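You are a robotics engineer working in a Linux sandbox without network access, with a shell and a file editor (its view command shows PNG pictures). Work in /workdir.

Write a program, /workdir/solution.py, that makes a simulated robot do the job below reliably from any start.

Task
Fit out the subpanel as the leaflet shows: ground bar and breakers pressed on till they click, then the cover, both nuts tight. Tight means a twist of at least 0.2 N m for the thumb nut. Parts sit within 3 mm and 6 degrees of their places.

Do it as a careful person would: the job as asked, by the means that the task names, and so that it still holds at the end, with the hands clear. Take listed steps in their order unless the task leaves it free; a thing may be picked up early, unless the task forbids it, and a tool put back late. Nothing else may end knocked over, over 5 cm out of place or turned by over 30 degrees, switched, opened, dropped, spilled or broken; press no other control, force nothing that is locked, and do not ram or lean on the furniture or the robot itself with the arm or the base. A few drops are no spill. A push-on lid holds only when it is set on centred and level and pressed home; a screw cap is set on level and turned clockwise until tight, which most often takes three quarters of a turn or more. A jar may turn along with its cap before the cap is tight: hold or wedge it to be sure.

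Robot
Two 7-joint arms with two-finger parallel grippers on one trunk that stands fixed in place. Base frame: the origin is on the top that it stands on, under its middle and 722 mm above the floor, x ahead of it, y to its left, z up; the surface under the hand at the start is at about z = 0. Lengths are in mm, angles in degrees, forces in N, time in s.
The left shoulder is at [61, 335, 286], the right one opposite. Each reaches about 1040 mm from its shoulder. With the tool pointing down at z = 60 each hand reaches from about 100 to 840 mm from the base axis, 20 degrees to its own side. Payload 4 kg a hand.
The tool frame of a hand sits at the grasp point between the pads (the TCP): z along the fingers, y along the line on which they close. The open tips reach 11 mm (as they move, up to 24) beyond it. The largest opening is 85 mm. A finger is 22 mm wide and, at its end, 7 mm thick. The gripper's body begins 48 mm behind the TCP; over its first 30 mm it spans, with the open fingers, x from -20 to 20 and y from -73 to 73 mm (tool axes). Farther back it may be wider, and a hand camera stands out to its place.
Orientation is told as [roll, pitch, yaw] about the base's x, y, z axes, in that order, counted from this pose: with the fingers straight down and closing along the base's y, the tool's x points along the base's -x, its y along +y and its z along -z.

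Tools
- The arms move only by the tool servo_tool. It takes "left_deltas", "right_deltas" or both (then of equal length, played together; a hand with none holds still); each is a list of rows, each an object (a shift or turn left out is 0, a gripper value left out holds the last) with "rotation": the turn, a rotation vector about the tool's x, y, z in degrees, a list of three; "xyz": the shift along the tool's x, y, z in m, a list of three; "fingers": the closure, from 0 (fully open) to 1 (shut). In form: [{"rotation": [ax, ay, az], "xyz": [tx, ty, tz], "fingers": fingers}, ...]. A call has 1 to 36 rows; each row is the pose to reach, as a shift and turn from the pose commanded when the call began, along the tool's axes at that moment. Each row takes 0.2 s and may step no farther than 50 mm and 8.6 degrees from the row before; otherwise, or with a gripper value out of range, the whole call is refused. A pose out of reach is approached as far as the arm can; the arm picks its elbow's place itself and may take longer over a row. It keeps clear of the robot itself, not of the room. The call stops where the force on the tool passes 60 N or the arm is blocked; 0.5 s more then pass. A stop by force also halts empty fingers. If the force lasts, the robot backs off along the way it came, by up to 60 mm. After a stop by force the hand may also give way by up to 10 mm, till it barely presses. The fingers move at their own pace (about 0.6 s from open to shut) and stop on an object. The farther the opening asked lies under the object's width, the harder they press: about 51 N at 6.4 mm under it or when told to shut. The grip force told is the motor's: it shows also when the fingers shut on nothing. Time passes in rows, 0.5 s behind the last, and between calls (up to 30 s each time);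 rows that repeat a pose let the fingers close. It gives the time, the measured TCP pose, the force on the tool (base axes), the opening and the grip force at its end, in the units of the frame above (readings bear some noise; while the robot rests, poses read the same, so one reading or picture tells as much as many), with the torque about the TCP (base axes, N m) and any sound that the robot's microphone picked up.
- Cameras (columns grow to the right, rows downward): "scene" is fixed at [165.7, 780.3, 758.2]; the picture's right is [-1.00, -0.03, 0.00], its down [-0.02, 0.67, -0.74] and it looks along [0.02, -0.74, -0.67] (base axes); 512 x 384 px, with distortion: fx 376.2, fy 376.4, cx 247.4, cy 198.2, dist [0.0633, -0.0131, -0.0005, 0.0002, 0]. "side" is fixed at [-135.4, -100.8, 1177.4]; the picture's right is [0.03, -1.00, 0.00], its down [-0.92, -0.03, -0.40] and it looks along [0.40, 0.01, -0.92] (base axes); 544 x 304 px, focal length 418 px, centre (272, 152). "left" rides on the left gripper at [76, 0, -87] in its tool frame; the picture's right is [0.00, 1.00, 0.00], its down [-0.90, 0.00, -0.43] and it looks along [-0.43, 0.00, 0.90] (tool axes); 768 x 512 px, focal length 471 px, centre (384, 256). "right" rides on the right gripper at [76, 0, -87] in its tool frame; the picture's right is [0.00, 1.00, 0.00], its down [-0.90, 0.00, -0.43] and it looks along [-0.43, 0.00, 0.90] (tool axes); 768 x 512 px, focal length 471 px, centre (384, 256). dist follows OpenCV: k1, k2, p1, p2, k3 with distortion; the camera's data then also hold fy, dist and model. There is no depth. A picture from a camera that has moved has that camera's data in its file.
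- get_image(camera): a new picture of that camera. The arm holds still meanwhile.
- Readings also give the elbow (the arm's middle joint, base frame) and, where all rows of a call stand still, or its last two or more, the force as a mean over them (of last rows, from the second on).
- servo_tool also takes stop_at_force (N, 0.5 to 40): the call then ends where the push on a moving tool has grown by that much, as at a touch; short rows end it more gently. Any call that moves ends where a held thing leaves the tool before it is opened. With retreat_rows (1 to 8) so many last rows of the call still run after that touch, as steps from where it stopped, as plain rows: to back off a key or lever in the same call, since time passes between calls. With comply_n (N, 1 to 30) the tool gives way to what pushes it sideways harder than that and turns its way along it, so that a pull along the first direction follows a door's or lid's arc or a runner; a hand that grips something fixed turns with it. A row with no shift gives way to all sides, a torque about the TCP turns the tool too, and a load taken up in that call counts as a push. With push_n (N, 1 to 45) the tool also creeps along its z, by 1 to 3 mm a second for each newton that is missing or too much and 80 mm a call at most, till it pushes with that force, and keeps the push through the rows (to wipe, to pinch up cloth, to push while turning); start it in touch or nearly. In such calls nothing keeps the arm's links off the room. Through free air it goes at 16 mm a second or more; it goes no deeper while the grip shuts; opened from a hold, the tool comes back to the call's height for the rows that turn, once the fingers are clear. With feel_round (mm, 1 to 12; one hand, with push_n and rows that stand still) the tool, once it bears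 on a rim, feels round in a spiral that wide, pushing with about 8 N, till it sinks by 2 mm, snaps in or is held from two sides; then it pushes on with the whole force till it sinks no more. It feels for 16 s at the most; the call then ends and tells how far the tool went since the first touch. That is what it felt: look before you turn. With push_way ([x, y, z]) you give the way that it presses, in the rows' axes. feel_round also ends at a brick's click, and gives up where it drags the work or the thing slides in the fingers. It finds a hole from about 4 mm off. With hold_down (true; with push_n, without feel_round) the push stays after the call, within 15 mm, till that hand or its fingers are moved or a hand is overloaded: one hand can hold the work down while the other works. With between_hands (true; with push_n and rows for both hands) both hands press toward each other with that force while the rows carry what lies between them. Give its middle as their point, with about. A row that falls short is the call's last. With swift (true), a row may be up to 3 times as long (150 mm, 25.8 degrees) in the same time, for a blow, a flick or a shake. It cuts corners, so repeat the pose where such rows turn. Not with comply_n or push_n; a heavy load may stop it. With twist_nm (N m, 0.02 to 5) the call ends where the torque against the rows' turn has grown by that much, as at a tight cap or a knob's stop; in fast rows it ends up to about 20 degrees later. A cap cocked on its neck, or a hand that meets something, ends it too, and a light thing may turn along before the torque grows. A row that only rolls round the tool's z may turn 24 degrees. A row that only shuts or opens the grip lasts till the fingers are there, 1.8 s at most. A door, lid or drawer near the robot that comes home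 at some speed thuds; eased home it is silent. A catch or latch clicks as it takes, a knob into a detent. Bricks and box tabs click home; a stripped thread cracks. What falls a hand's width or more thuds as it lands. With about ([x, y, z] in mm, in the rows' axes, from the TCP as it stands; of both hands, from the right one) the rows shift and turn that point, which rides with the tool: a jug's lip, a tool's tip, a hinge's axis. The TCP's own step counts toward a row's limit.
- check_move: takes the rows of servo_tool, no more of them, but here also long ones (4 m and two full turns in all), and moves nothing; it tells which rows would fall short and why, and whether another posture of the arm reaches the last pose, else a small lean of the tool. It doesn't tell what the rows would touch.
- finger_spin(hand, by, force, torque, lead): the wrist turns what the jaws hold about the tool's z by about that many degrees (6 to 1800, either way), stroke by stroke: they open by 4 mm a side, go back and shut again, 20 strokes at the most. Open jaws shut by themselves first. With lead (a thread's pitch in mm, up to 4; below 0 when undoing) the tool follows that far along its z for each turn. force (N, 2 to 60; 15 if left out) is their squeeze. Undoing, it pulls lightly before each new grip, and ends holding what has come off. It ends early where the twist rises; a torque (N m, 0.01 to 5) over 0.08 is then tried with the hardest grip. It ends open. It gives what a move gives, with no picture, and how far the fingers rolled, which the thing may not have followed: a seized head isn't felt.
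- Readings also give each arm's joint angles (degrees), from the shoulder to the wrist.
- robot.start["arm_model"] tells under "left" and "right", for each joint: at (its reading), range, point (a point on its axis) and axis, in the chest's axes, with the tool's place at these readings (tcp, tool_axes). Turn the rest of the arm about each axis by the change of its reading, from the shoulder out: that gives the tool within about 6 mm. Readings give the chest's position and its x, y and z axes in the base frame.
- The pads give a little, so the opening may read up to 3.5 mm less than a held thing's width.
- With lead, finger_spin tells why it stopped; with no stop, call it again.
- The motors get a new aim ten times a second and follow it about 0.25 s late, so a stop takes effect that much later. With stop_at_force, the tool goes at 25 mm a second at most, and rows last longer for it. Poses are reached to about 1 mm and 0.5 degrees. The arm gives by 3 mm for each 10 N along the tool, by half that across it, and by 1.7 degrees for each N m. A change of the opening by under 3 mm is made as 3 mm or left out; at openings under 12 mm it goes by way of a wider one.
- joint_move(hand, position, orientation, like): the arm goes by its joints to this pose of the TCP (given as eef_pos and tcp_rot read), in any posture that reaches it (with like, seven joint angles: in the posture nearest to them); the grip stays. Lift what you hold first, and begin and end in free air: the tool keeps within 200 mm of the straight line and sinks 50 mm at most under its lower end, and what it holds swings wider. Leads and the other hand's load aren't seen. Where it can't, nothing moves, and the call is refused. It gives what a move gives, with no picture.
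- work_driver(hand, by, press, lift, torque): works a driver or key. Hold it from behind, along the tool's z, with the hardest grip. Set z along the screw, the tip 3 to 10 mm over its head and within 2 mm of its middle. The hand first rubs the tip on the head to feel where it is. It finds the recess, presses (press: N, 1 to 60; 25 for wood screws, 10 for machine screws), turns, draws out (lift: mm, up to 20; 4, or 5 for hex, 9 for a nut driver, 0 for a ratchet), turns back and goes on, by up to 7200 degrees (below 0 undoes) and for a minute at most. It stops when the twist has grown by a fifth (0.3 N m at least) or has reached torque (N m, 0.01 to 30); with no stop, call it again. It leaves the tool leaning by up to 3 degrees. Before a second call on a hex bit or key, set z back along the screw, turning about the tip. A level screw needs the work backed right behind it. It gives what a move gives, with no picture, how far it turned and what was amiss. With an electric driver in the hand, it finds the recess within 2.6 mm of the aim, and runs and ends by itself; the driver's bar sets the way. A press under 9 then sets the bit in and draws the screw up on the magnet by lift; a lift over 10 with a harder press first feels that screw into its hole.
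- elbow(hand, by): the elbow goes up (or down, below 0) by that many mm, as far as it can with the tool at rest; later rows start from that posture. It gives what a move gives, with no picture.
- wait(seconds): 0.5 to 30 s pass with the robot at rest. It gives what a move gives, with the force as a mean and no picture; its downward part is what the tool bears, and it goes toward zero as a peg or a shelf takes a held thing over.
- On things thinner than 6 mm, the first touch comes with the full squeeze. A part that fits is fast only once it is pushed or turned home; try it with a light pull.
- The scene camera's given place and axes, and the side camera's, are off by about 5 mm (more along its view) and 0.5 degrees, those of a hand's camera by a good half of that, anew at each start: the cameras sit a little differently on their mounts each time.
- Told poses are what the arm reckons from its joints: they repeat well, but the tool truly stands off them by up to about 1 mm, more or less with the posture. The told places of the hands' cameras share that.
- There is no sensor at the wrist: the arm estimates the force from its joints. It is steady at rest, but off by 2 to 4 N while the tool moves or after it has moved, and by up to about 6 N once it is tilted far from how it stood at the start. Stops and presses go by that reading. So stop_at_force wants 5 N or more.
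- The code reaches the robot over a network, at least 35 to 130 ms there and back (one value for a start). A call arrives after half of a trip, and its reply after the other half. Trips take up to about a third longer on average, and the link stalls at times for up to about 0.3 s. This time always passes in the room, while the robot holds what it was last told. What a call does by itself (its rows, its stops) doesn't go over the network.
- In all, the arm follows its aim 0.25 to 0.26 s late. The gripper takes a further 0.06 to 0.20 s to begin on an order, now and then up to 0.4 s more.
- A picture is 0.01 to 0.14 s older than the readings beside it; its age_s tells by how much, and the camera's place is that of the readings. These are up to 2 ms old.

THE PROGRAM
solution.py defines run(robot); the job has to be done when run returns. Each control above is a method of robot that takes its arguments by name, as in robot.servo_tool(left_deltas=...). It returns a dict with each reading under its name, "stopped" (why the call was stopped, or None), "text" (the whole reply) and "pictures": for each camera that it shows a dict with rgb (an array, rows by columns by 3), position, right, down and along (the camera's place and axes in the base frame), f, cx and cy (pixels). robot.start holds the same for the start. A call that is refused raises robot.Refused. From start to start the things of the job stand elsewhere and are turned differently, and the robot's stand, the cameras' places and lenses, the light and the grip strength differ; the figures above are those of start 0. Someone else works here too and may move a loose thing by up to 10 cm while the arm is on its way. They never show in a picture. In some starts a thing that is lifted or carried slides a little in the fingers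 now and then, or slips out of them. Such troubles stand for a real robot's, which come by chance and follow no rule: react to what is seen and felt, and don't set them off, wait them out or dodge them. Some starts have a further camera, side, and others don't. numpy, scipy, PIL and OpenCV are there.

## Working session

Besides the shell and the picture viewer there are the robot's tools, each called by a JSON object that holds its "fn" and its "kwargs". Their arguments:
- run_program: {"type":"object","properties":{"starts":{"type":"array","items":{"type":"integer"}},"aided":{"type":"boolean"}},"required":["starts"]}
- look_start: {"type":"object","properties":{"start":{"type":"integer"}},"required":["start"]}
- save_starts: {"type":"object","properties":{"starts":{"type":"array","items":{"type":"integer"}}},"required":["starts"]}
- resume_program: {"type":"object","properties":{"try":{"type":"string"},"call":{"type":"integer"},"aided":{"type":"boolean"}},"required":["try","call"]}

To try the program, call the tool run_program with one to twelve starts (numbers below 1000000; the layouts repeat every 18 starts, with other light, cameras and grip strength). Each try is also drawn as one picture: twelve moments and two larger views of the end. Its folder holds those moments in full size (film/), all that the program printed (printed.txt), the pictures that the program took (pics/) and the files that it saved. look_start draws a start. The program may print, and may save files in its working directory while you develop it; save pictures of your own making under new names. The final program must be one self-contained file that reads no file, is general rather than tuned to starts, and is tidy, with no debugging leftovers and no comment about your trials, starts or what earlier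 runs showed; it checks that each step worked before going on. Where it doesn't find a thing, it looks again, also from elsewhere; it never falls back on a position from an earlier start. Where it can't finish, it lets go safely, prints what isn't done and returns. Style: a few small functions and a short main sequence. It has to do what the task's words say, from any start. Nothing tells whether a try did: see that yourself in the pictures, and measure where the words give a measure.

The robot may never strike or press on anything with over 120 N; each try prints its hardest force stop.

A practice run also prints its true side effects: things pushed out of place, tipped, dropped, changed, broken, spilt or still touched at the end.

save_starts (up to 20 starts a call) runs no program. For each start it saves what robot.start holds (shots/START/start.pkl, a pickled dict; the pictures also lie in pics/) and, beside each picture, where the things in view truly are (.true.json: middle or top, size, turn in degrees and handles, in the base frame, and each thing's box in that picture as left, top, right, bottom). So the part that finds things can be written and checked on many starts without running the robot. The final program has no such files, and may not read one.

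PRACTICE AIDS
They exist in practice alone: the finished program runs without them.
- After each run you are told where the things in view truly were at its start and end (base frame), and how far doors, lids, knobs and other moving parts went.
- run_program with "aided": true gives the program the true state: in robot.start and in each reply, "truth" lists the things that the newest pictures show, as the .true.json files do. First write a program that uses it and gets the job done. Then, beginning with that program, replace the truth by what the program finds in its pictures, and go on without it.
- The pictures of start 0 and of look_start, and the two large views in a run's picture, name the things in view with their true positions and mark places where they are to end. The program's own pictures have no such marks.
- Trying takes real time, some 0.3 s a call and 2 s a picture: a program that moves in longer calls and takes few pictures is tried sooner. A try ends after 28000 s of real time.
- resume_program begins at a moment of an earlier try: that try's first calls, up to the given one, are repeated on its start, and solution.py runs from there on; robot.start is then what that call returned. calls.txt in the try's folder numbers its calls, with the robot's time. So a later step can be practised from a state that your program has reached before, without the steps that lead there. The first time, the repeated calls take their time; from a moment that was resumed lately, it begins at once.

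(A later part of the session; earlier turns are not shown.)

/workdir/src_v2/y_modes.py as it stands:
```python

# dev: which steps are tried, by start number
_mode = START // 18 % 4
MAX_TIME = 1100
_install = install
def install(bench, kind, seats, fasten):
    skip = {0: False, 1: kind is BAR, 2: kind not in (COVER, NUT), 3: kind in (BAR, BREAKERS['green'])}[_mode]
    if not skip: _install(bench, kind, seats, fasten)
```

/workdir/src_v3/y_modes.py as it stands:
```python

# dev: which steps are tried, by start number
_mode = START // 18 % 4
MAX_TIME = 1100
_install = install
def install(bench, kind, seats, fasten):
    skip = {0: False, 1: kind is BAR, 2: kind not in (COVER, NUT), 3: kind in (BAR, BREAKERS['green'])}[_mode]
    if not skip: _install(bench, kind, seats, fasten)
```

```bash
cd /workdir && ls && cat src/y_modes.py && wc -l src/*
```

```text
askew.txt
build.sh
cal1.py
cal2.py
cal3.py
data.py
dims1.py
dims2.py
dims3.py
dims4.py
dims5.py
dims6.py
e.py
ed.py
eng.py
k0.tmp
kin0.py
lg.sh
lib.py
meas.py
mk.sh
mock.py
mock0.py
mont.py
par1.pkl
pics
rp.py
runs
shots
solution.py
src
src_v1
src_v2
src_v3
start0
sv
t1.py
t10.py
t11.py
t12.py
t13.py
t14.py
t15.py
t16.py
t17.py
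t18.py
t19.py
t2.py
t20.py
t21.py
t22.py
t23.py
t24.py
t3.py
t4.py
t5.py
t6.py
t7.py
t8.py
t9.py
tri.py
truth.py
v
xall.py
xall2.py
xall3.py
xl3.py
xl4.py
xlib.py
xlib2.py

# dev: nuts only (with the cover where there is room), then probe the torque
MAX_TIME = 1100
_install = install
def install(bench, kind, seats, fasten):
    if kind is NUT or kind is COVER and START % 18 not in (8, 14, 17): _install(bench, kind, seats, fasten)
def secure(bench): pass
NUT_GRIP = (24, 25, 20)[START // 18 % 3]
_wind = wind
def wind(bench, hand, most):
    r = _wind(bench, hand, most); log('WIND', most, r)
    if r[1] and r[0] > NUT_RUN:
        centre = (hand.pose @ hand.held.place)[:3, 3]
        hand.call('wait', seconds=1); hand.open(NUT_CLEAR); hand.swing(centre, -20); hand.open(NUT_GRIP)
        for step in (.3, .3, .3, .3, .5, .5, 1, 1, 2, 4, 6): hand.swing(centre, step, THREAD)
    return r
  164 src/a_geometry.py
   68 src/b_parts.py
  185 src/c_arm.py
  301 src/d_vision.py
  176 src/e_kinds.py
  141 src/f_hand.py
  245 src/g_bench.py
  132 src/h_plan.py
  301 src/i_job.py
   37 src/x_survey.py
   16 src/y_modes.py
   87 src/z_dev.py
 1853 total
```

```bash
cd /workdir && cat src/a_geometry.py src/b_parts.py src/c_arm.py
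```

```text
"""Fits out the subpanel: ground bar, breakers, cover and thumb nuts, in the leaflet's order.

The hand cameras find the parts by matching their shapes. A part that lies the wrong way up or
out of the fitting hand's reach is first set down anew. Lengths are in mm, angles in degrees.
"""
import re
from collections import Counter
from contextlib import suppress
from copy import copy
from functools import cache
from itertools import combinations, islice, product

import cv2
import numpy as np
from scipy.optimize import least_squares
from scipy.spatial.transform import Rotation

X, Y, Z = np.eye(3)
inv = np.linalg.inv


class Setback(Exception):
    """A step did not work; the text says why."""


class Refusal(Setback):
    """The robot would not make a move."""


class Impasse(Setback):
    """There is no move to make."""


# ---------------------------------------------------------------- geometry

def norm(v):
    return np.linalg.norm(v, axis=-1)


def unit(v):
    return v / norm(v)[..., None]


def turn(axis, degrees):
    """Rotation matrices about a unit axis, for one angle or an array of them."""
    angle = np.radians(np.asarray(degrees, float))[..., None, None]
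    x, y, z = axis
    cross = np.array([[0, -z, y], [z, 0, -x], [-y, x, 0]], float)
    return np.eye(3) + np.sin(angle) * cross + (1 - np.cos(angle)) * (cross @ cross)


def frame(rotation, position=(0, 0, 0)):
    matrix = np.eye(4)
    matrix[:3, :3], matrix[:3, 3] = rotation, position
    return matrix


def pose(x=0, y=0, z=0, yaw=0, pitch=0, roll=0):
    return frame(turn(Z, yaw) @ turn(Y, pitch) @ turn(X, roll), (x, y, z))


def squared(axes):
    """The rotation matrix nearest to these columns."""
    u, _, vt = np.linalg.svd(np.array(axes, float))
    return u @ vt


def screw(step):
    """The frame of a shift and a rotation vector, given as six numbers."""
    return frame(Rotation.from_rotvec(step[3:], degrees=True).as_matrix(), step[:3])


def step_between(start, end):
    """The shift and rotation vector that lead from one frame to another, in the first's axes."""
    move = inv(start) @ end
    return np.r_[move[:3, 3], Rotation.from_matrix(move[:3, :3]).as_rotvec(degrees=True)]


def swung(place, centre, degrees, lead=0):
    """A frame turned clockwise about the upright through a point, as a nut with this lead goes."""
    return pose(*centre[:2], -lead * degrees / 360, -degrees) @ pose(*-centre[:2]) @ place


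def at(place, points):
    return np.asarray(points, float) @ place[:3, :3].T + place[:3, 3]


def prism(polygon, heights, colour, place=np.eye(4)):
    """A convex solid: its lower and upper ring of corners, and its colour."""
    rings = [[(x, y, z) for x, y in polygon] for z in heights]
    return at(place, rings), colour


def block(x, y, z, colour='grey', place=np.eye(4)):
    """A cuboid; each extent is a pair of limits or a half width."""
    (x0, x1), (y0, y1), z = (sorted(e) if np.ndim(e) else (-e, e) for e in (x, y, z))
    return prism([(x0, y0), (x1, y0), (x1, y1), (x0, y1)], z, colour, place)


def peg(x, y, radius, z, colour='grey', place=np.eye(4), sides=8):
    angles = np.arange(sides) * 2 * np.pi / sides
    return prism(np.c_[x + radius * np.cos(angles), y + radius * np.sin(angles)], z, colour, place)


def rod(start, end, radius):
    along = unit(np.subtract(end, start, dtype=float))
    across = unit(np.cross(along, np.eye(3)[np.abs(along).argmin()]))
    place = frame(np.c_[across, np.cross(along, across), along], start)
    return peg(0, 0, radius, (0, norm(np.subtract(end, start))), place=place)


def placed(solids, place):
    return [(at(place, rings), colour) for rings, colour in solids]


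class Body:
    """A union of convex solids that tells distances and where rays meet it."""

    def __init__(self, solids):
        self.solids = solids
        normals, offsets = [], []
        for (low, high), _ in solids:
            up = unit(high[0] - low[0])
            faces = np.vstack([unit(np.cross(np.roll(low, -1, 0) - low, up)), up, -up])
            normals.append(faces)
            offsets.append((faces * np.vstack([low, high[0], low[0]])).sum(1))
        self.first = np.cumsum([0] + [len(faces) for faces in normals[:-1]])
        self.normals, self.offsets = np.vstack(normals), np.concatenate(offsets)

    def distance(self, points):
        """A lower bound of each point's distance; below zero inside."""
        outside = self.normals @ points.reshape(-1, 3).T - self.offsets[:, None]
        nearest = np.min([part.max(0) for part in np.split(outside, self.first[1:])], 0)
        return nearest.reshape(points.shape[:-1])

    def cast(self, origin, rays):
        """For each ray the depth at which it meets the body (or inf), and the solid it meets."""
        slope = rays @ self.normals.T + 1e-9
        depth = (self.offsets - self.normals @ origin) / slope
        enter = np.maximum.reduceat(np.where(slope < 0, depth, -np.inf), self.first, 1)
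        leave = np.minimum.reduceat(np.where(slope > 0, depth, np.inf), self.first, 1)
        enter = np.where((enter < leave) & (enter > 0), enter, np.inf)
        return enter.min(1), enter.argmin(1)


def edge_points(rings):
    """Points spread along a solid's edges, and the edges' directions there."""
    low, high = rings
    starts, ends = np.vstack([low, high, low]), np.vstack([np.roll(low, -1, 0), np.roll(high, -1, 0), high])
    lengths = norm(ends - starts)
    counts = np.where(lengths > 1.2, np.ceil(lengths / (1 + lengths ** .5 / 2.5)), 0).astype(int)
    points = [np.linspace(start, end, count + 2)[1:-1] for start, end, count in zip(starts, ends, counts)]
    return np.vstack(points), np.repeat(unit(ends - starts), counts, 0)


def skin_points(solids, spacing):
    """Points on the faces of cuboids, their corners included."""
    points = []
    for (low, high), _ in solids:
        edges = np.array([low[1], low[3], high[0]]) - low[0]
        grid = np.array(list(product(*(np.linspace(0, 1, int(n / spacing) + 2) for n in norm(edges)))))
        points.append(low[0] + grid[(grid % 1 == 0).any(1)] @ edges)
    return np.vstack(points)


# ---------------------------------------------------------------- the things of the job

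PITCH = 25.4
SLOT_COLOURS = {0: 'green', 2: 'red', 3: 'red', 5: 'red', 4: 'blue', 6: 'blue', 7: 'blue'}
STUD_X = 129.2


def breaker(colour):
    half, toggle = (24.9, 19.5) if colour == 'green' else (12.2, 6.7)
    return [block(half, 36, (0, 48), 'dark'), block(half, 21, (48, 62), 'dark'),
            block(toggle, (-11.5, -.5), (62, 74), colour),
            block(half - 1.3, (4.9, 19.3), (62, 62.2), colour)]


def slot_span(slot):
    return (slot - 4) * PITCH, (slot - (2 if SLOT_COLOURS[slot] == 'green' else 3)) * PITCH


def cover():
    plate = [block(145, y, (0, 2)) for y in ((-3.5, 85), (-85, -48.8))]
    plate += [block((side * 102.5, side * 145), 85, (0, 2)) for side in (-1, 1)]
    squares = [block(np.add(slot_span(slot), (1, -1)), (27.4, 45.5), (2, 2.06), colour)
               for slot, colour in SLOT_COLOURS.items()]
    holes = [peg(side * STUD_X, 0, 4, (2, 2.03), 'hole') for side in (-1, 1)]
    return plate + squares + holes + [block(102, (25.6, 78), (2, 2.03), 'paper'),
                                      block(29.6, (6, 17.6), (2, 23.6), 'dark')]


def box():
    solids = [block(142.5, 82.5, (0, 2.5)), block(107.8, (-68.3, 16.3), (2.5, 15), 'black')]
    solids += [block(107.8, y, (15, 24.2), 'black') for y in ((-68.8, -64), (11.9, 16.7))]
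    for side, (z, colour) in product((-1, 1), (((0, 65.6), 'grey'), ((65.6, 65.7), 'rim'))):
        solids += [block(145, (side * 82.5, side * 85), z, colour),
                   block((side * 142.5, side * 145), 85, z, colour)]
    for side in (-1, 1):
        solids += [block((side * 119.3, side * 142.5), 14, (64, 66), 'rim'),
                   peg(side * STUD_X, 0, 3, (66, 82), 'rim')]
    return solids


def box_hull():
    """What the fingers have to keep off inside the box; the walls are thickened outward."""
    solids = [block(145, 85, (0, 2.5)), block(108, (-69, 17), (0, 24)), block(92, (-17, -3), (0, 29.5))]
    for side in (-1, 1):
        solids += [block(154, (side * 82.5, side * 94), (0, 66)), block((side * 142.5, side * 154), 94, (0, 66)),
                   block((side * 119, side * 145), 14, (0, 66)), block(3, 3, (66, 82), place=pose(side * STUD_X))]
    return solids


CLOSED_BOX = [block(145, 85, (0, 66))] + [block(3, 3, (66, 82), place=pose(side * STUD_X)) for side in (-1, 1)]


def bar():
    solids = [block(60.4, 8, (0, 12), 'green'), block(60.4, 6, (12, 32), 'steel')]
    for x in np.linspace(-50.3, 50.3, 8):
        solids += [block(*arms, (32.6, 32.8), 'hole', pose(x)) for arms in ((2.4, .42), (.42, 2.4))]
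        solids.append(peg(x, 19.9, 2.3, (-6.05, 6.05), 'hole', pose(roll=90)))
    return solids


def nut():
    return [peg(0, 0, 13.35, (6, 18), 'dark', sides=16), peg(0, 0, 8.4, (0, 6), 'brass', sides=12),
            peg(0, 0, 3.4, (18, 18.03), 'hole', sides=12), peg(0, 0, 2.9, (-.03, 0), 'hole')]


LEAFLET_BOARD = pose(y=-96, z=6, roll=60)
LEAFLET = [block(225, (-12, 305), (-110, 6), 'paper', LEAFLET_BOARD)]

# ---------------------------------------------------------------- the robot's body

FULL_OPEN = 85
DOWN = pose(pitch=180)                      # the tool at roll, pitch and yaw 0
CAMERA = frame(np.c_[Y, (-.9027, 0, -.4303), (-.4303, 0, .9027)], (76, 0, -87))
REST_POSTURE = np.array([0, -25, 0, 75, 0, 110, 0.])
JOINT_MARGINS = np.array([8, 5, 8, 2, 8, 4, 8])
LEAST_BENDS = np.array([-180, -180, -180, 20, -180, 12, -180])      # elbow and wrist never stretch
MAST = [peg(0, 0, 54, (0, 80)), block((-108, 78), 34, (70, 128)),
        rod((0, 0, 100), (-260, 0, 1200), 26)]
PALM = [block(20, 73, (-93, -48)), block(38, 38, (-170, -78)), block((-56, -32), 16, (-122, -80)),
        block((62, 102), 15, (-116, -81)), block((30, 84), 46, (-162, -116))]


def tip_reach(width):
    """How far the fingertips reach beyond the TCP at this opening."""
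    return np.sqrt(57.5 ** 2 - (width / 2 - 5.7) ** 2) - 33


def fingers(width):
    tip = tip_reach(width)
    pieces = [(11, 7, 38, 0), (11, 14, 38, 8), (14, 24, 44, 36), (16, 32, tip + 50, 43)]
    return [block(half, (side * width / 2, side * (width / 2 + thick)), (tip - back, tip - front))
            for half, thick, back, front in pieces for side in (-1, 1)]


def zyz_angles(rotation, flip):
    first = np.arctan2(rotation[:, 1, 2] * flip, rotation[:, 0, 2] * flip)
    second = np.arccos(np.clip(rotation[:, 2, 2], -1, 1)) * flip
    third = np.arctan2(rotation[:, 2, 1] * flip, -rotation[:, 2, 0] * flip)
    return np.degrees(np.c_[first, second, third])


class Arm:
    """Kinematics of one arm, from the model that the robot tells."""

    def __init__(self, model, chest):
        points = np.array(model['point'] + [model['tcp']], float) + chest
        axes = unit(np.array(model['axis'], float))
        tool = squared(np.transpose(model['tool_axes']))
        for j, reading in enumerate(model['at']):
            undo = turn(axes[j], -reading)
            points[j + 1:] = (points[j + 1:] - points[j]) @ undo.T + points[j]
            axes[j + 1:] = axes[j + 1:] @ undo.T
            tool = undo @ tool
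        self.points, self.axes, self.tool = points, axes, tool
        low, high = np.transpose(model['range'])
        self.low, self.high = np.maximum(low + JOINT_MARGINS, LEAST_BENDS), high - JOINT_MARGINS
        self.shoulder = np.r_[points[0, :2], points[1, 2]]
        self.foot = rod(self.shoulder * [1, 1, 0], self.shoulder, 56)
        self.upper, self.fore, self.hand = np.diff(points[[1, 3, 5, 7], 2])

    def forward(self, angles):
        """Joint points with the TCP last, tool rotations and joint axes, for rows of angles."""
        rotation = np.tile(np.eye(3), (len(angles), 1, 1))
        points, axes = [np.tile(self.points[0], (len(angles), 1))], []
        for j in range(7):
            axes.append(rotation @ self.axes[j])
            rotation = rotation @ turn(self.axes[j], angles[:, j])
            points.append(points[-1] + rotation @ (self.points[j + 1] - self.points[j]))
        return np.stack(points, 1), rotation @ self.tool, np.stack(axes, 1)

    def tool_pose(self, angles):
        points, rotation, _ = self.forward(angles[None])
        return frame(rotation[0], points[0, 7])

    def follow(self, angles, target):
        """Moves rows of angles to the target by small steps; also tells which get there well."""
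        for _ in range(5):
            points, rotation, axes = self.forward(angles)
            twist = target[:3, :3] @ rotation.swapaxes(1, 2)
            twist = (twist - twist.swapaxes(1, 2))[:, [2, 0, 1], [1, 2, 0]] / 2
            error = np.c_[target[:3, 3] - points[:, 7], 300 * twist]
            rates = np.concatenate([np.cross(axes, points[:, 7:] - points[:, :7]), 300 * axes], 2)
            gain = np.linalg.solve(rates.swapaxes(1, 2) @ rates + 100 * np.eye(6), error[..., None])
            angles = angles + np.degrees(rates @ gain)[..., 0]
        return angles, (norm(error) < 1) & (self.leeway(angles) > 0)

    def leeway(self, angles):
        """Degrees left before a joint comes to the end of its useful range."""
        return np.minimum(angles - self.low, self.high - angles).min(1)

    def postures(self, target):
        """Joint angles that reach the target, with the elbow swung out by various amounts."""
        line = target[:3, 3] - self.hand * target[:3, 2] - self.shoulder
        span, line = norm(line), unit(line)
        bend = (span ** 2 - self.upper ** 2 - self.fore ** 2) / (2 * self.upper * self.fore)
        if not -.83 < bend < .95:
            return np.zeros((0, 7))
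        bend = np.degrees(np.arccos(bend))
        ahead = (span ** 2 + self.upper ** 2 - self.fore ** 2) / (2 * span)
        up = turn(line, [.1, 20, -20, 45, -45]) @ unit(Z - line * line[2])
        z = unit(ahead * line + np.sqrt(self.upper ** 2 - ahead ** 2) * up)
        y = unit(np.cross(up, line))
        shoulder = np.stack([np.cross(y, z), y, z], 2)
        wrist = (shoulder @ turn(Y, bend)).swapaxes(1, 2) @ target[:3, :3] @ self.tool.T
        angles = np.vstack([np.c_[zyz_angles(shoulder, f), [bend] * len(up), zyz_angles(wrist, g)]
                            for f, g in product((1, -1), repeat=2)])
        angles *= np.sign(self.axes[:, 1] + self.axes[:, 2])
        usable = (np.abs(angles[:, [0, 2]]) < [150, 110]).all(1) & (angles[:, 5] > 0)
        angles, good = self.follow(angles[usable], target)
        return angles[good]

    def links(self, angles):
        """The arm as solids, without its hand."""
        points = self.forward(angles[None])[0][0]
        foot, elbow, wrist, tcp = self.shoulder * [1, 1, 0], points[3], points[5], points[7]
        joints = [(foot, self.shoulder), (self.shoulder, elbow), (elbow, wrist)]
        return [rod(a, b + 50 * unit(b - a), 62) for a, b in joints] + [
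            rod(wrist + 50 * unit(wrist - tcp), (wrist + tcp) / 2, 54)]


class Space:
    """Tells how freely an arm moves among obstacles, with its fingers and what they hold."""

    def __init__(self, arm, obstacles, width, load=()):
        self.arm, self.obstacles = arm, Body(obstacles + [arm.foot])
        self.others = Body(obstacles)
        near, far = skin_points(fingers(width), 14), skin_points(PALM + list(load), 28)
        self.skin = np.vstack([near, far])
        self.padding = np.r_[[2.] * len(near), [8.] * len(far)]

    def hand_room(self, tools):
        """The hand's clearance at each of these tool poses."""
        skins = np.array([at(tool, self.skin) for tool in tools])
        return np.minimum(self.obstacles.distance(skins) - self.padding, skins[..., 2] - self.padding).min(1)

    def arm_room(self, angles):
        """The links' clearance, from the obstacles and from the hand, at each row of angles."""
        points, rotation, _ = self.arm.forward(angles)
        shoulder, elbow, wrist, tcp = (points[:, [j]] for j in (1, 3, 5, 7))
        share = np.linspace(0, 1, 9)[:, None]
        upper = shoulder + share[2:] * (elbow - shoulder)
        lower = np.concatenate([elbow + share * (wrist - elbow), wrist + share[:4] * (tcp - wrist)], 1)
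        skin = tcp + self.skin[::7] @ rotation.swapaxes(1, 2)
        return np.min([self.others.distance(upper).min(1) - 65,
                       np.minimum(self.obstacles.distance(lower), lower[..., 2]).min(1) - 55,
                       norm(skin[:, None] - upper[:, :, None]).min((1, 2)) - 75], 0)

    def room(self, angles):
        points, rotations, _ = self.arm.forward(angles)
        tools = [frame(rotation, tcp) for rotation, tcp in zip(rotations, points[:, 7])]
        return np.minimum(self.hand_room(tools), self.arm_room(angles))

    def passable(self, start, end):
        """Whether the joints can run straight from posture to posture, with less room only near the ends."""
        angles = np.linspace(start, end, int(np.abs(end - start).max() / 2.5) + 3)
        first, last = (room - 1 + np.abs(angles - stop).max(1)
                       for room, stop in zip(self.room(angles[[0, -1]]), (start, end)))
        needed = np.minimum(np.minimum(first, last), 25)
        return all((self.room(angles[rows]) >= needed[rows]).all()
                   for rows in (slice(len(angles) // 2 % 7, None, 7), slice(None)))

    def route(self, start, end, detour=0):
        """Stops that lead clear of everything from one posture to another, or None."""
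        if not detour and self.passable(start, end):
            return [start, end]
        dice = np.random.default_rng(detour)
        trees = [[start]], [[end]]
        for attempt in range(400):
            grown, other, spread = trees[attempt % 2], trees[1 - attempt % 2], min(attempt / 120, 1)
            path = grown[dice.integers(len(grown)) * (dice.random() < .7 * spread)]
            joints = np.where(dice.random(7) < spread, dice.random(7) < .5, [0, 1, 1, 1, 0, 0, 0])
            share = dice.uniform(.5, 1) * min(1, .08 + 2 * spread + .2 * detour)
            stop = path[-1] + (REST_POSTURE - path[-1]) * joints * share + dice.normal(0, 15 * spread, 7)
            stop = stop.clip(self.arm.low, self.arm.high)
            if self.room(stop[None])[0] > 25 and self.passable(path[-1], stop):
                grown.append(path + [stop])
                for rest in sorted(other, key=lambda rest: np.abs(rest[-1] - stop).max())[:2]:
                    if self.passable(stop, rest[-1]):
                        stops = (grown[-1] + rest[::-1])[::-1 if attempt % 2 else 1]
                        return stops if detour else self.tightened(stops)
        return None

    def tightened(self, stops):
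        """The same way, each stop drawn toward the middle between its neighbours as far as there is room."""
        for i in [*range(1, len(stops) - 1)] * 2:
            for share in (1, .6, .3):
                stop = stops[i] + share * ((stops[i - 1] + stops[i + 1]) / 2 - stops[i])
                if (self.room(stop[None])[0] > 25 and self.passable(stops[i - 1], stop)
                        and self.passable(stop, stops[i + 1])):
                    stops[i] = stop
                    break
        return stops
```

```bash
cd /workdir && cat src/f_hand.py src/h_plan.py src/z_dev.py
```

```text
# ---------------------------------------------------------------- moving a hand

HOVER = 105                                 # height of a carried thing's underside


class Hand:
    """One arm with its gripper and its camera."""

    def __init__(self, robot, side, readings, sounds):
        self.robot, self.side, self.readings, self.sounds = robot, side, readings, sounds
        self.arm = Arm(robot.start['arm_model'][side], robot.start['chest position'])
        self.aim = self.pose
        self.mount = np.eye(4)              # the camera's true place against its told one
        self.box = None                     # the box's place as this arm reckons it
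        self.held = None                    # the thing in the fingers, placed in the tool's frame
        self.planned = None                 # the grasp by which it was taken

    @property
    def pose(self):
        roll, pitch, yaw = self.readings[self.side + '_tcp_rot']
        return pose(*self.readings[self.side + '_eef_pos'], yaw, pitch, roll) @ DOWN

    @property
    def angles(self):
        return np.array(self.readings[self.side + '_joint angles'], float)

    @property
    def width(self):
        return float(np.clip(self.readings[self.side + '_width'], 0, FULL_OPEN))

    @property
    def force(self):
        return np.array(self.readings[self.side + '_contact_force'], float)

    @property
    def twist(self):
        """The torque with which the tool turns a thing clockwise, seen from above."""
        return self.readings[self.side + '_torque'][2]

    def grasp(self):
        """The grasp as it truly is."""
        return Grasp(inv(self.held.place), self.width)

    def solids(self):
        return self.arm.links(self.angles) + placed(PALM + fingers(self.width), self.pose)

    def call(self, control, **arguments):
        try:
            reply = getattr(self.robot, control)(**arguments)
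        except self.robot.Refused as refusal:
            raise Refusal(f'{control} was refused: {refusal}') from None
        self.readings.update(reply)
        self.sounds.update(re.findall(r'\w+', ' '.join(re.findall('heard:(.*)', reply['text']))))
        if self.held and control != 'get_image' and 'left the tool' in (reply['stopped'] or ''):
            self.aim = self.pose
            raise Setback(f'the {self.held.kind.name} slipped out')
        return reply

    def servo(self, rows, **options):
        return self.call('servo_tool', **{self.side + '_deltas': rows}, **options)

    def open(self, width):
        closure = float(np.clip(1 - width / FULL_OPEN, 0, 1))
        self.servo([{'fingers': closure}] * 2)

    def slide(self, target, stride=20, **options):
        """Moves the tool in a straight line, by so many mm a row."""
        start, step = self.aim, step_between(self.aim, target)
        count = int(min(36, max(norm(step[:3]) / stride, norm(step[3:]) / 5) + 1))
        rows = [{'xyz': (part[:3] / 1000).tolist(), 'rotation': part[3:].tolist()}
                for part in np.linspace(0, step, count + 1)[1:]]
        reply = self.servo(rows, **options)
        self.aim = target
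        if reply['stopped'] and "on the row's line" in reply['stopped']:
            gone = step_between(start, self.pose)
            self.aim = start @ screw(step * np.clip(gone @ step / (step @ step + 1e-9), 0, 1))
        elif reply['stopped']:
            self.aim = self.pose
        return reply

    def reach(self, target, **options):
        """A straight move that has to arrive."""
        stopped = self.slide(target, **options)['stopped']
        if stopped or norm(step_between(self.pose, target)) > 6:
            raise Setback(f'the {self.side} hand did not arrive: {stopped or "it fell short"}')

    def rise(self):
        """Goes straight up till the fingers and what they hold are clear of the bench's things."""
        solids = placed(fingers(self.width) + (self.held.solids() if self.held else []), self.pose)
        lowest = min(rings[..., 2].min() for rings, _ in solids)
        if lowest < HOVER - 5:
            self.slide(pose(z=HOVER - lowest) @ self.pose, stride=10)

    def settle(self, target):
        """Takes out what the held thing lags sideways behind the place aimed at."""
        for _ in range(4):
            lag = (target - self.pose @ self.held.place)[:2, 3]
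            if not .3 < norm(lag) < 5:
                return
            self.slide(pose(*.8 * lag) @ self.aim)

    def bear_down(self, **options):
        """Follows the held thing down with a light push, till it bears."""
        self.servo([{}] * 2, push_n=10, push_way=(-self.aim[2, :3]).tolist(), **options)
        self.aim = self.pose

    def swing(self, centre, degrees, lead=0, pace=8, **options):
        """Turns clockwise about the upright through a point, sinking by the lead; returns how far it got."""
        start, down = self.aim, -self.aim[2, :3]
        rows = [{'xyz': (down * part * lead / 360 / 1000).tolist(), 'rotation': (down * part).tolist()}
                for part in np.linspace(0, degrees, int(abs(degrees) / pace) + 2)[1:]]
        if self.servo(rows, about=at(inv(start), centre).tolist(), **options)['stopped']:
            degrees = step_between(start, self.pose)[3:] @ down
        self.aim = swung(start, centre, degrees, lead)
        return degrees

    def height_over(self, place):
        """How far the held thing is above this place."""
        return self.pose[2, 3] - (place @ inv(self.held.place))[2, 3]

    def travel(self, stops):
        """Moves by the joints through the stops, in pieces short enough to be taken straight."""
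        for start, end in zip(stops, stops[1:]):
            for angles in np.linspace(start, end, int(np.abs(end - start).max() / 55) + 2)[1:]:
                target = self.arm.tool_pose(angles)
                rpy = Rotation.from_matrix((target @ DOWN)[:3, :3]).as_euler('xyz', degrees=True)
                reply = self.call('joint_move', hand=self.side, position=target[:3, 3].tolist(),
                                  orientation=rpy.tolist(), like=angles.tolist())
                self.aim = self.pose if reply['stopped'] else target
                if reply['stopped']:
                    raise Setback(f'the {self.side} arm was stopped: {reply["stopped"]}')

    def strain(self, angles):
        """How awkward each row of joint angles is."""
        return np.abs(angles[:, [0, 2, 4]]) @ [.5, .7, .4] + 3 * np.maximum(15 - self.arm.leeway(angles), 0)

    def effort(self, angles):
        """A rank for rows of joint angles: a short way there, and an easy posture."""
        way = np.abs(angles - self.angles)
        return .4 * way.max(1) + .1 * way.sum(1) + self.strain(angles)

# ---------------------------------------------------------------- planning how to get a part to its seat

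ROOMY, CRAMPED = 16, 6                      # how much wider than the thing the fingers open


class Site:
    """A place of a thing, inside the box or not, and the grasps that come at it from above there."""

    def __init__(self, kind, place, choice, spare=ROOMY, inside=False):
        self.place, self.spare, self.inside = place, spare, inside
        self.above = kind.raised(place, max(HOVER, at(place, kind.model.corners)[:, 2].min() + 30))
        self.grasps = [grasp for grasp in choice if grasp.suits(place)]
        self.thrift = spare < ROOMY         # a cramped site makes do with smaller margins

    def moved(self, shift):
        site = copy(self)
        site.place, site.above = shift @ self.place, shift @ self.above
        return site

    def opening(self, grasp):
        return min(grasp.width + self.spare, FULL_OPEN)

    def tools(self, grasp):
        """The tool's poses: gripping, lifted with the thing, and drawn back without it."""
        gripping, lifted = self.place @ grasp.tool, self.above @ grasp.tool
        back = (.6 * (gripping[2, 3] - lifted[2, 3])) * gripping[:2, 2]
        return gripping, lifted, pose(*back) @ lifted

    def room(self, space, grasp):
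        """The hand's clearance on its ways to and from the thing."""
        gripping, *ends = self.tools(grasp)
        tools = [gripping + share * (end - gripping) for end in ends for share in (.2, .5, 1)]
        return space.hand_room([gripping] + tools).min() + 4 * self.thrift


def levelled(place):
    """The place turned the least so that the thing's most upright axis stands plumb."""
    axis = np.abs(place[2, :3]).argmax()
    tilt = np.cross(place[:3, axis] * np.sign(place[2, axis]), Z)
    return frame(Rotation.from_rotvec(tilt).as_matrix() @ place[:3, :3], place[:3, 3])


def site_of(bench, thing, spare=ROOMY):
    """The site of a loose thing; the bar, which lies aslant on the bench, is taken as if it lay level."""
    kind, place = thing.kind, thing.place
    if kind is BAR and not thing.askew:
        place = levelled(place @ pose(*kind.model.middle)) @ pose(*-kind.model.middle)
    return Site(kind, place, kind.fitting + kind.carrying + kind.awkward * (spare < ROOMY), spare, bench.in_box(thing))


class Planner:
    """Finds the next move of one thing toward its seat, by way of stops on the bench if need be."""

    def __init__(self, bench, thing, seats):
        self.bench, self.thing, self.kind = bench, thing, thing.kind
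        self.seats = [Site(self.kind, seat, self.kind.fitting, CRAMPED, True) for seat in seats]
        self.around = Body(bench.obstacles(thing) + bench.rest + [hand.arm.foot for hand in bench.hands])
        self.stops = [self.stops_for(rest) for rest in self.kind.rests]
        self.space, self.option, self.solvable = map(cache, (self.space, self.option, self.solvable))

    def stops_for(self, rest):
        """Free places on the bench at which the thing can rest this way up, the handiest first."""
        site, skin = site_of(self.bench, Thing(self.kind, rest)), at(rest, self.kind.skin)
        radius = norm(skin[:, :2]).max()
        spots = self.bench.spots(.6 * radius + 60)
        room = self.around.distance(spots) - radius
        reach = np.array([norm((spots - hand.arm.shoulder)[:, :2]) for hand in self.bench.hands])
        rank = np.abs(reach - 450).clip(80).sum(0) / 2 + norm(spots - self.thing.middle) / 5 - 3 * room.clip(None, 80)
        chosen, sites = [], []
        for spot in spots[np.argsort(rank)[:300]]:
            if len(chosen) < 8 and all(norm(spot - other) > 100 for other in chosen):
                shifts = [pose(*spot[:2], yaw=yaw) for yaw in (0, 90, 180, 270, 45, 135, 225, 315)]
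                free = [site.moved(shift) for shift in shifts if self.around.distance(at(shift, skin)).min() > 20]
                chosen, sites = chosen + [spot] * bool(free), sites + free
        return sites

    def space(self, hand, opening, inside):
        parked = self.bench.other(hand).arm.links(REST_POSTURE)
        return Space(hand.arm, self.bench.obstacles(self.thing, inside) + parked, opening)

    def option(self, hand, site, grasp):
        """What it costs to use the grasp at the site (or inf), and the postures lifted and drawn back."""
        space, tools = self.space(hand, site.opening(grasp), site.inside), site.tools(grasp)
        postures = hand.arm.postures(tools[0])
        if len(postures) and (room := site.room(space, grasp)) > 0:
            arm_room, ends, needed = space.arm_room(postures), [], 5 - 13 * site.thrift
            good = arm_room > needed
            for tool in tools[1:]:
                angles, reached = hand.arm.follow(postures, tool)
                ends.append(angles)
                good &= reached & (np.abs(angles - postures).max(1) < 45)
                if good.any():
                    arm_room = np.minimum(arm_room, space.arm_room(angles))
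                    good &= arm_room > needed
            if good.any():
                lean = np.degrees(np.arccos(np.clip(-tools[0][2, 2], -1, 1)))
                cost = (hand.strain(postures) + 2 * np.maximum(50 - arm_room, 0))[good].min()
                return cost + lean ** 2 / 40 + 8 * max(0, 6 - room), ends[0][good], ends[1][good]
        return np.inf, None, None

    def moves(self, site, stops_left, lean):
        """Yields cost, hand, grasp and end of the moves from the site that lead on to the seat, if there is one."""
        for ends in self.stops if stops_left else [self.seats]:
            shared = [grasp for grasp in site.grasps if ends and grasp.suits(ends[0].place)
                      and (stops_left or grasp in self.kind.fitting and grasp.lean <= lean)]
            takes = [(hand, grasp) for hand, grasp in product(self.bench.hands, shared)
                     if not stops_left or self.option(hand, site, grasp)[0] < np.inf]
            for end in ends if takes else ():
                if not (stops_left and self.seats) or self.solvable(end, stops_left - 1, lean):
                    for hand, grasp in takes:
                        if (cost := self.option(hand, end, grasp)[0]) < np.inf:
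                            if (cost := cost + self.option(hand, site, grasp)[0]) < np.inf:
                                yield cost, hand, grasp, end

    def solvable(self, site, stops_left, lean):
        return next(self.moves(site, stops_left, lean), None)

    def least_lean(self):
        """How far from upright the tool has to lean at the seat."""
        leans = (grasp.lean for seat in self.seats for grasp in seat.grasps for hand in self.bench.hands
                 if self.option(hand, seat, grasp)[0] < np.inf)
        return min(leans, default=0)

    def next_move(self, stops, spare):
        """The best of the first moves found with so many stops: cost, hand, grasp, start and end; or None."""
        site, lean, moves = site_of(self.bench, self.thing, spare), self.least_lean(), []
        untried = (move for move in self.moves(site, stops, lean) if self.bench.misses[move[1:3]] < 2)
        for cost, hand, grasp, end in islice(untried, 30):
            cost += self.solvable(end, stops - 1, lean)[0] if stops and self.seats else 0
            moves.append((cost + 100 * self.bench.misses[hand, grasp], hand, grasp, site, end))
        return min(moves, key=lambda move: move[0], default=None)


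# ================================================================ DEV HOOKS
import warnings as _w; _w.simplefilter('ignore')
import os as _os, pickle as _pk, time as _tm, traceback as _tb, builtins as _bi
_L = open('log.txt', 'w'); _S = dict(n=0, call=0, t=0, cpu=_tm.process_time())
np.set_printoptions(suppress=True, linewidth=200)
def log(*a):
    _bi.print(f"{_S['t']:6.0f} c{_S['call']}", *[np.round(x, 2).tolist() if isinstance(x, (np.ndarray, float, np.floating)) else x for x in a], file=_L, flush=True)
def print(*a):
    log('PRINT', *a)
    if 'Setback:' not in a[0]: _bi.print(*a, _S['t'])
    else:
        _S['sb'] = _S.get('sb', 0) + 1
        if _S['sb'] >= MAX_SETBACKS: raise _Abort('setbacks')
class _Abort(Exception): pass
MAX_SETBACKS, MAX_TIME = 14, 3600
try: START = int(_os.getcwd().split('start')[-1].split('_')[0])
except ValueError: START = 0
def _six(P): return np.r_[P[:3, 3], Rotation.from_matrix(P[:3, :3]).as_euler('xyz', degrees=True)].round(1)
_call = Hand.call
def call(self, control, **k):
    if _os.path.exists('/workdir/STOP') or _os.path.exists('STOP'): raise _Abort('stop file')
    try: r = _call(self, control, **k)
    except Setback as e:
        log('   REFUSED', self.side, str(e)[:200], self.angles.round(), np.round(k.get('like', [])), 'w', self.width); _S['call'] += 1; raise
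    _S['t'] = self.readings['time_s']; _S['call'] += 1
    if _S['t'] > MAX_TIME: raise _Abort('time')
    if control == 'joint_move' and r['stopped']: log('   STOPPED at', self.angles, 'for', np.array(k['like']), r['text'][-300:].replace('\n', ' | '))
    if control != 'get_image':
        extra = [l for l in r['text'].split('\n') if 'heard' in l or 'reach' in l or 'roll' in l]
        if 'push_n' in k or control == 'finger_spin':
            extra = [l for l in r['text'].split('\n') if not re.match(r'(left|right|chest|time)[_ ]', l)]
        log('   ', control[:5], self.side[0], _six(self.pose @ DOWN), 'F', self.force, 'T', self.twist, 'w', self.width,
            {a: b for a, b in k.items() if a in ('stop_at_force', 'feel_round', 'push_n', 'twist_nm')} or '', (r['stopped'] or '')[:170], str(extra)[:600] if extra else '')
    return r
Hand.call = call
_picture = Bench.picture
def picture(self, hand):
    v = _picture(self, hand); _S['n'] += 1
    _pk.dump(dict(side=hand.side, readings={k: x for k, x in hand.readings.items() if k not in ('pictures', 'truth', 'arm_model')}, mount=hand.mount, box=self.box, hbox=hand.box,
                  held=hand.held and (hand.held.kind.name, hand.held.place), leaflet=self.leaflet, loose=[(t.kind.name, t.place, t.score) for t in self.loose],
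                  fixed=[(t.kind.name, t.place) for t in self.fitted], top=self.top, walls=self.walls, rest=self.rest), open(f"st{_S['n']:03d}.pkl", 'wb'))
    log('  pic', _S['n'], hand.side); return v
Bench.picture = picture
_recognise = Bench.recognise
def recognise(self, view):
    old = {t: t.place for t in self.loose}; r = _recognise(self, view)
    log('  seen', *[f'{t.kind.name[:4]} {t.score:.2f} d{norm(step_between(old[t], t.place)[:3]):.1f};' for t in r if t in old],
        *[f'NEW {t.kind.name[:4]} {t.score:.2f} {t.middle.round()};' for t in self.loose if t not in old], *[f'GONE {t.kind.name[:4]} {t.middle.round()};' for t in old if t not in self.loose])
    return r
Bench.recognise = recognise
_askew = Kind.find_askew
def find_askew(self, views, point):
    r = _askew(self, views, point); log('  ASKEW', self.name[:4], len(views), point.round(), _six(r[0]), r[1]); return r
Kind.find_askew = find_askew
_inspect = Bench.inspect
def inspect(self, point, sides):
    if self.missing(): log('INSPECT', point.round(), sides, [k.name[:4] for k in self.missing()])
    _inspect(self, point, sides)
Bench.inspect = inspect
_fit = fit
def fit(*a, **k):
    r = _fit(*a, **k); _S['met'] = max(r[1], _S.get('met', 0)); return r
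_calibrate = Bench.calibrate
def calibrate(self, hand):
    _S['met'] = 0; r = _calibrate(self, hand); log('CALIB', hand.side, _six(hand.box), 'mount', step_between(np.eye(4), hand.mount), _S['met'], len(r)); return r
Bench.calibrate = calibrate
_held = look_at_held
def look_at_held(bench, hand):
    old, name = hand.held.place, hand.held.kind.name[:4]; _S['met'] = 0
    try: _held(bench, hand)
    finally: log('  HELD', name, 'met', _S['met'], 'moved', step_between(np.eye(4), hand.held.place @ inv(old)).round(1))
_choose = choose
def choose(bench, kind, seats):
    t = _tm.process_time(); P, m = r = _choose(bench, kind, seats); c, h, g, a, b = m
    ln = lambda S: int(np.degrees(np.arccos(min(1, -(S.place @ g.tool)[2, 2]))) + .5)
    log('PLAN', P.kind.name, h.side, f'w{g.width:.0f} sp{a.spare} lean {ln(a)}/{ln(b)} cost {c:.0f}', _six(a.place), '->', 'SEAT' if b.inside else '', _six(b.place), f'cpu {_tm.process_time() - t:.0f}'); return r
_lower = lower
def lower(hand, place, *a):
    _lower(hand, place, *a); log('  LOWER', hand.held.kind.name[:4], 'gap', hand.height_over(place), 'off', step_between(place, hand.pose @ hand.held.place).round(1))
_run = run
def run(robot):
    try: _run(robot)
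    except _Abort as e: log('ABORT', str(e)); _bi.print('abort', e)
    except Exception: log(_tb.format_exc()); _bi.print(_tb.format_exc()[-600:])
    log('END cpu', _tm.process_time() - _S['cpu'])
```

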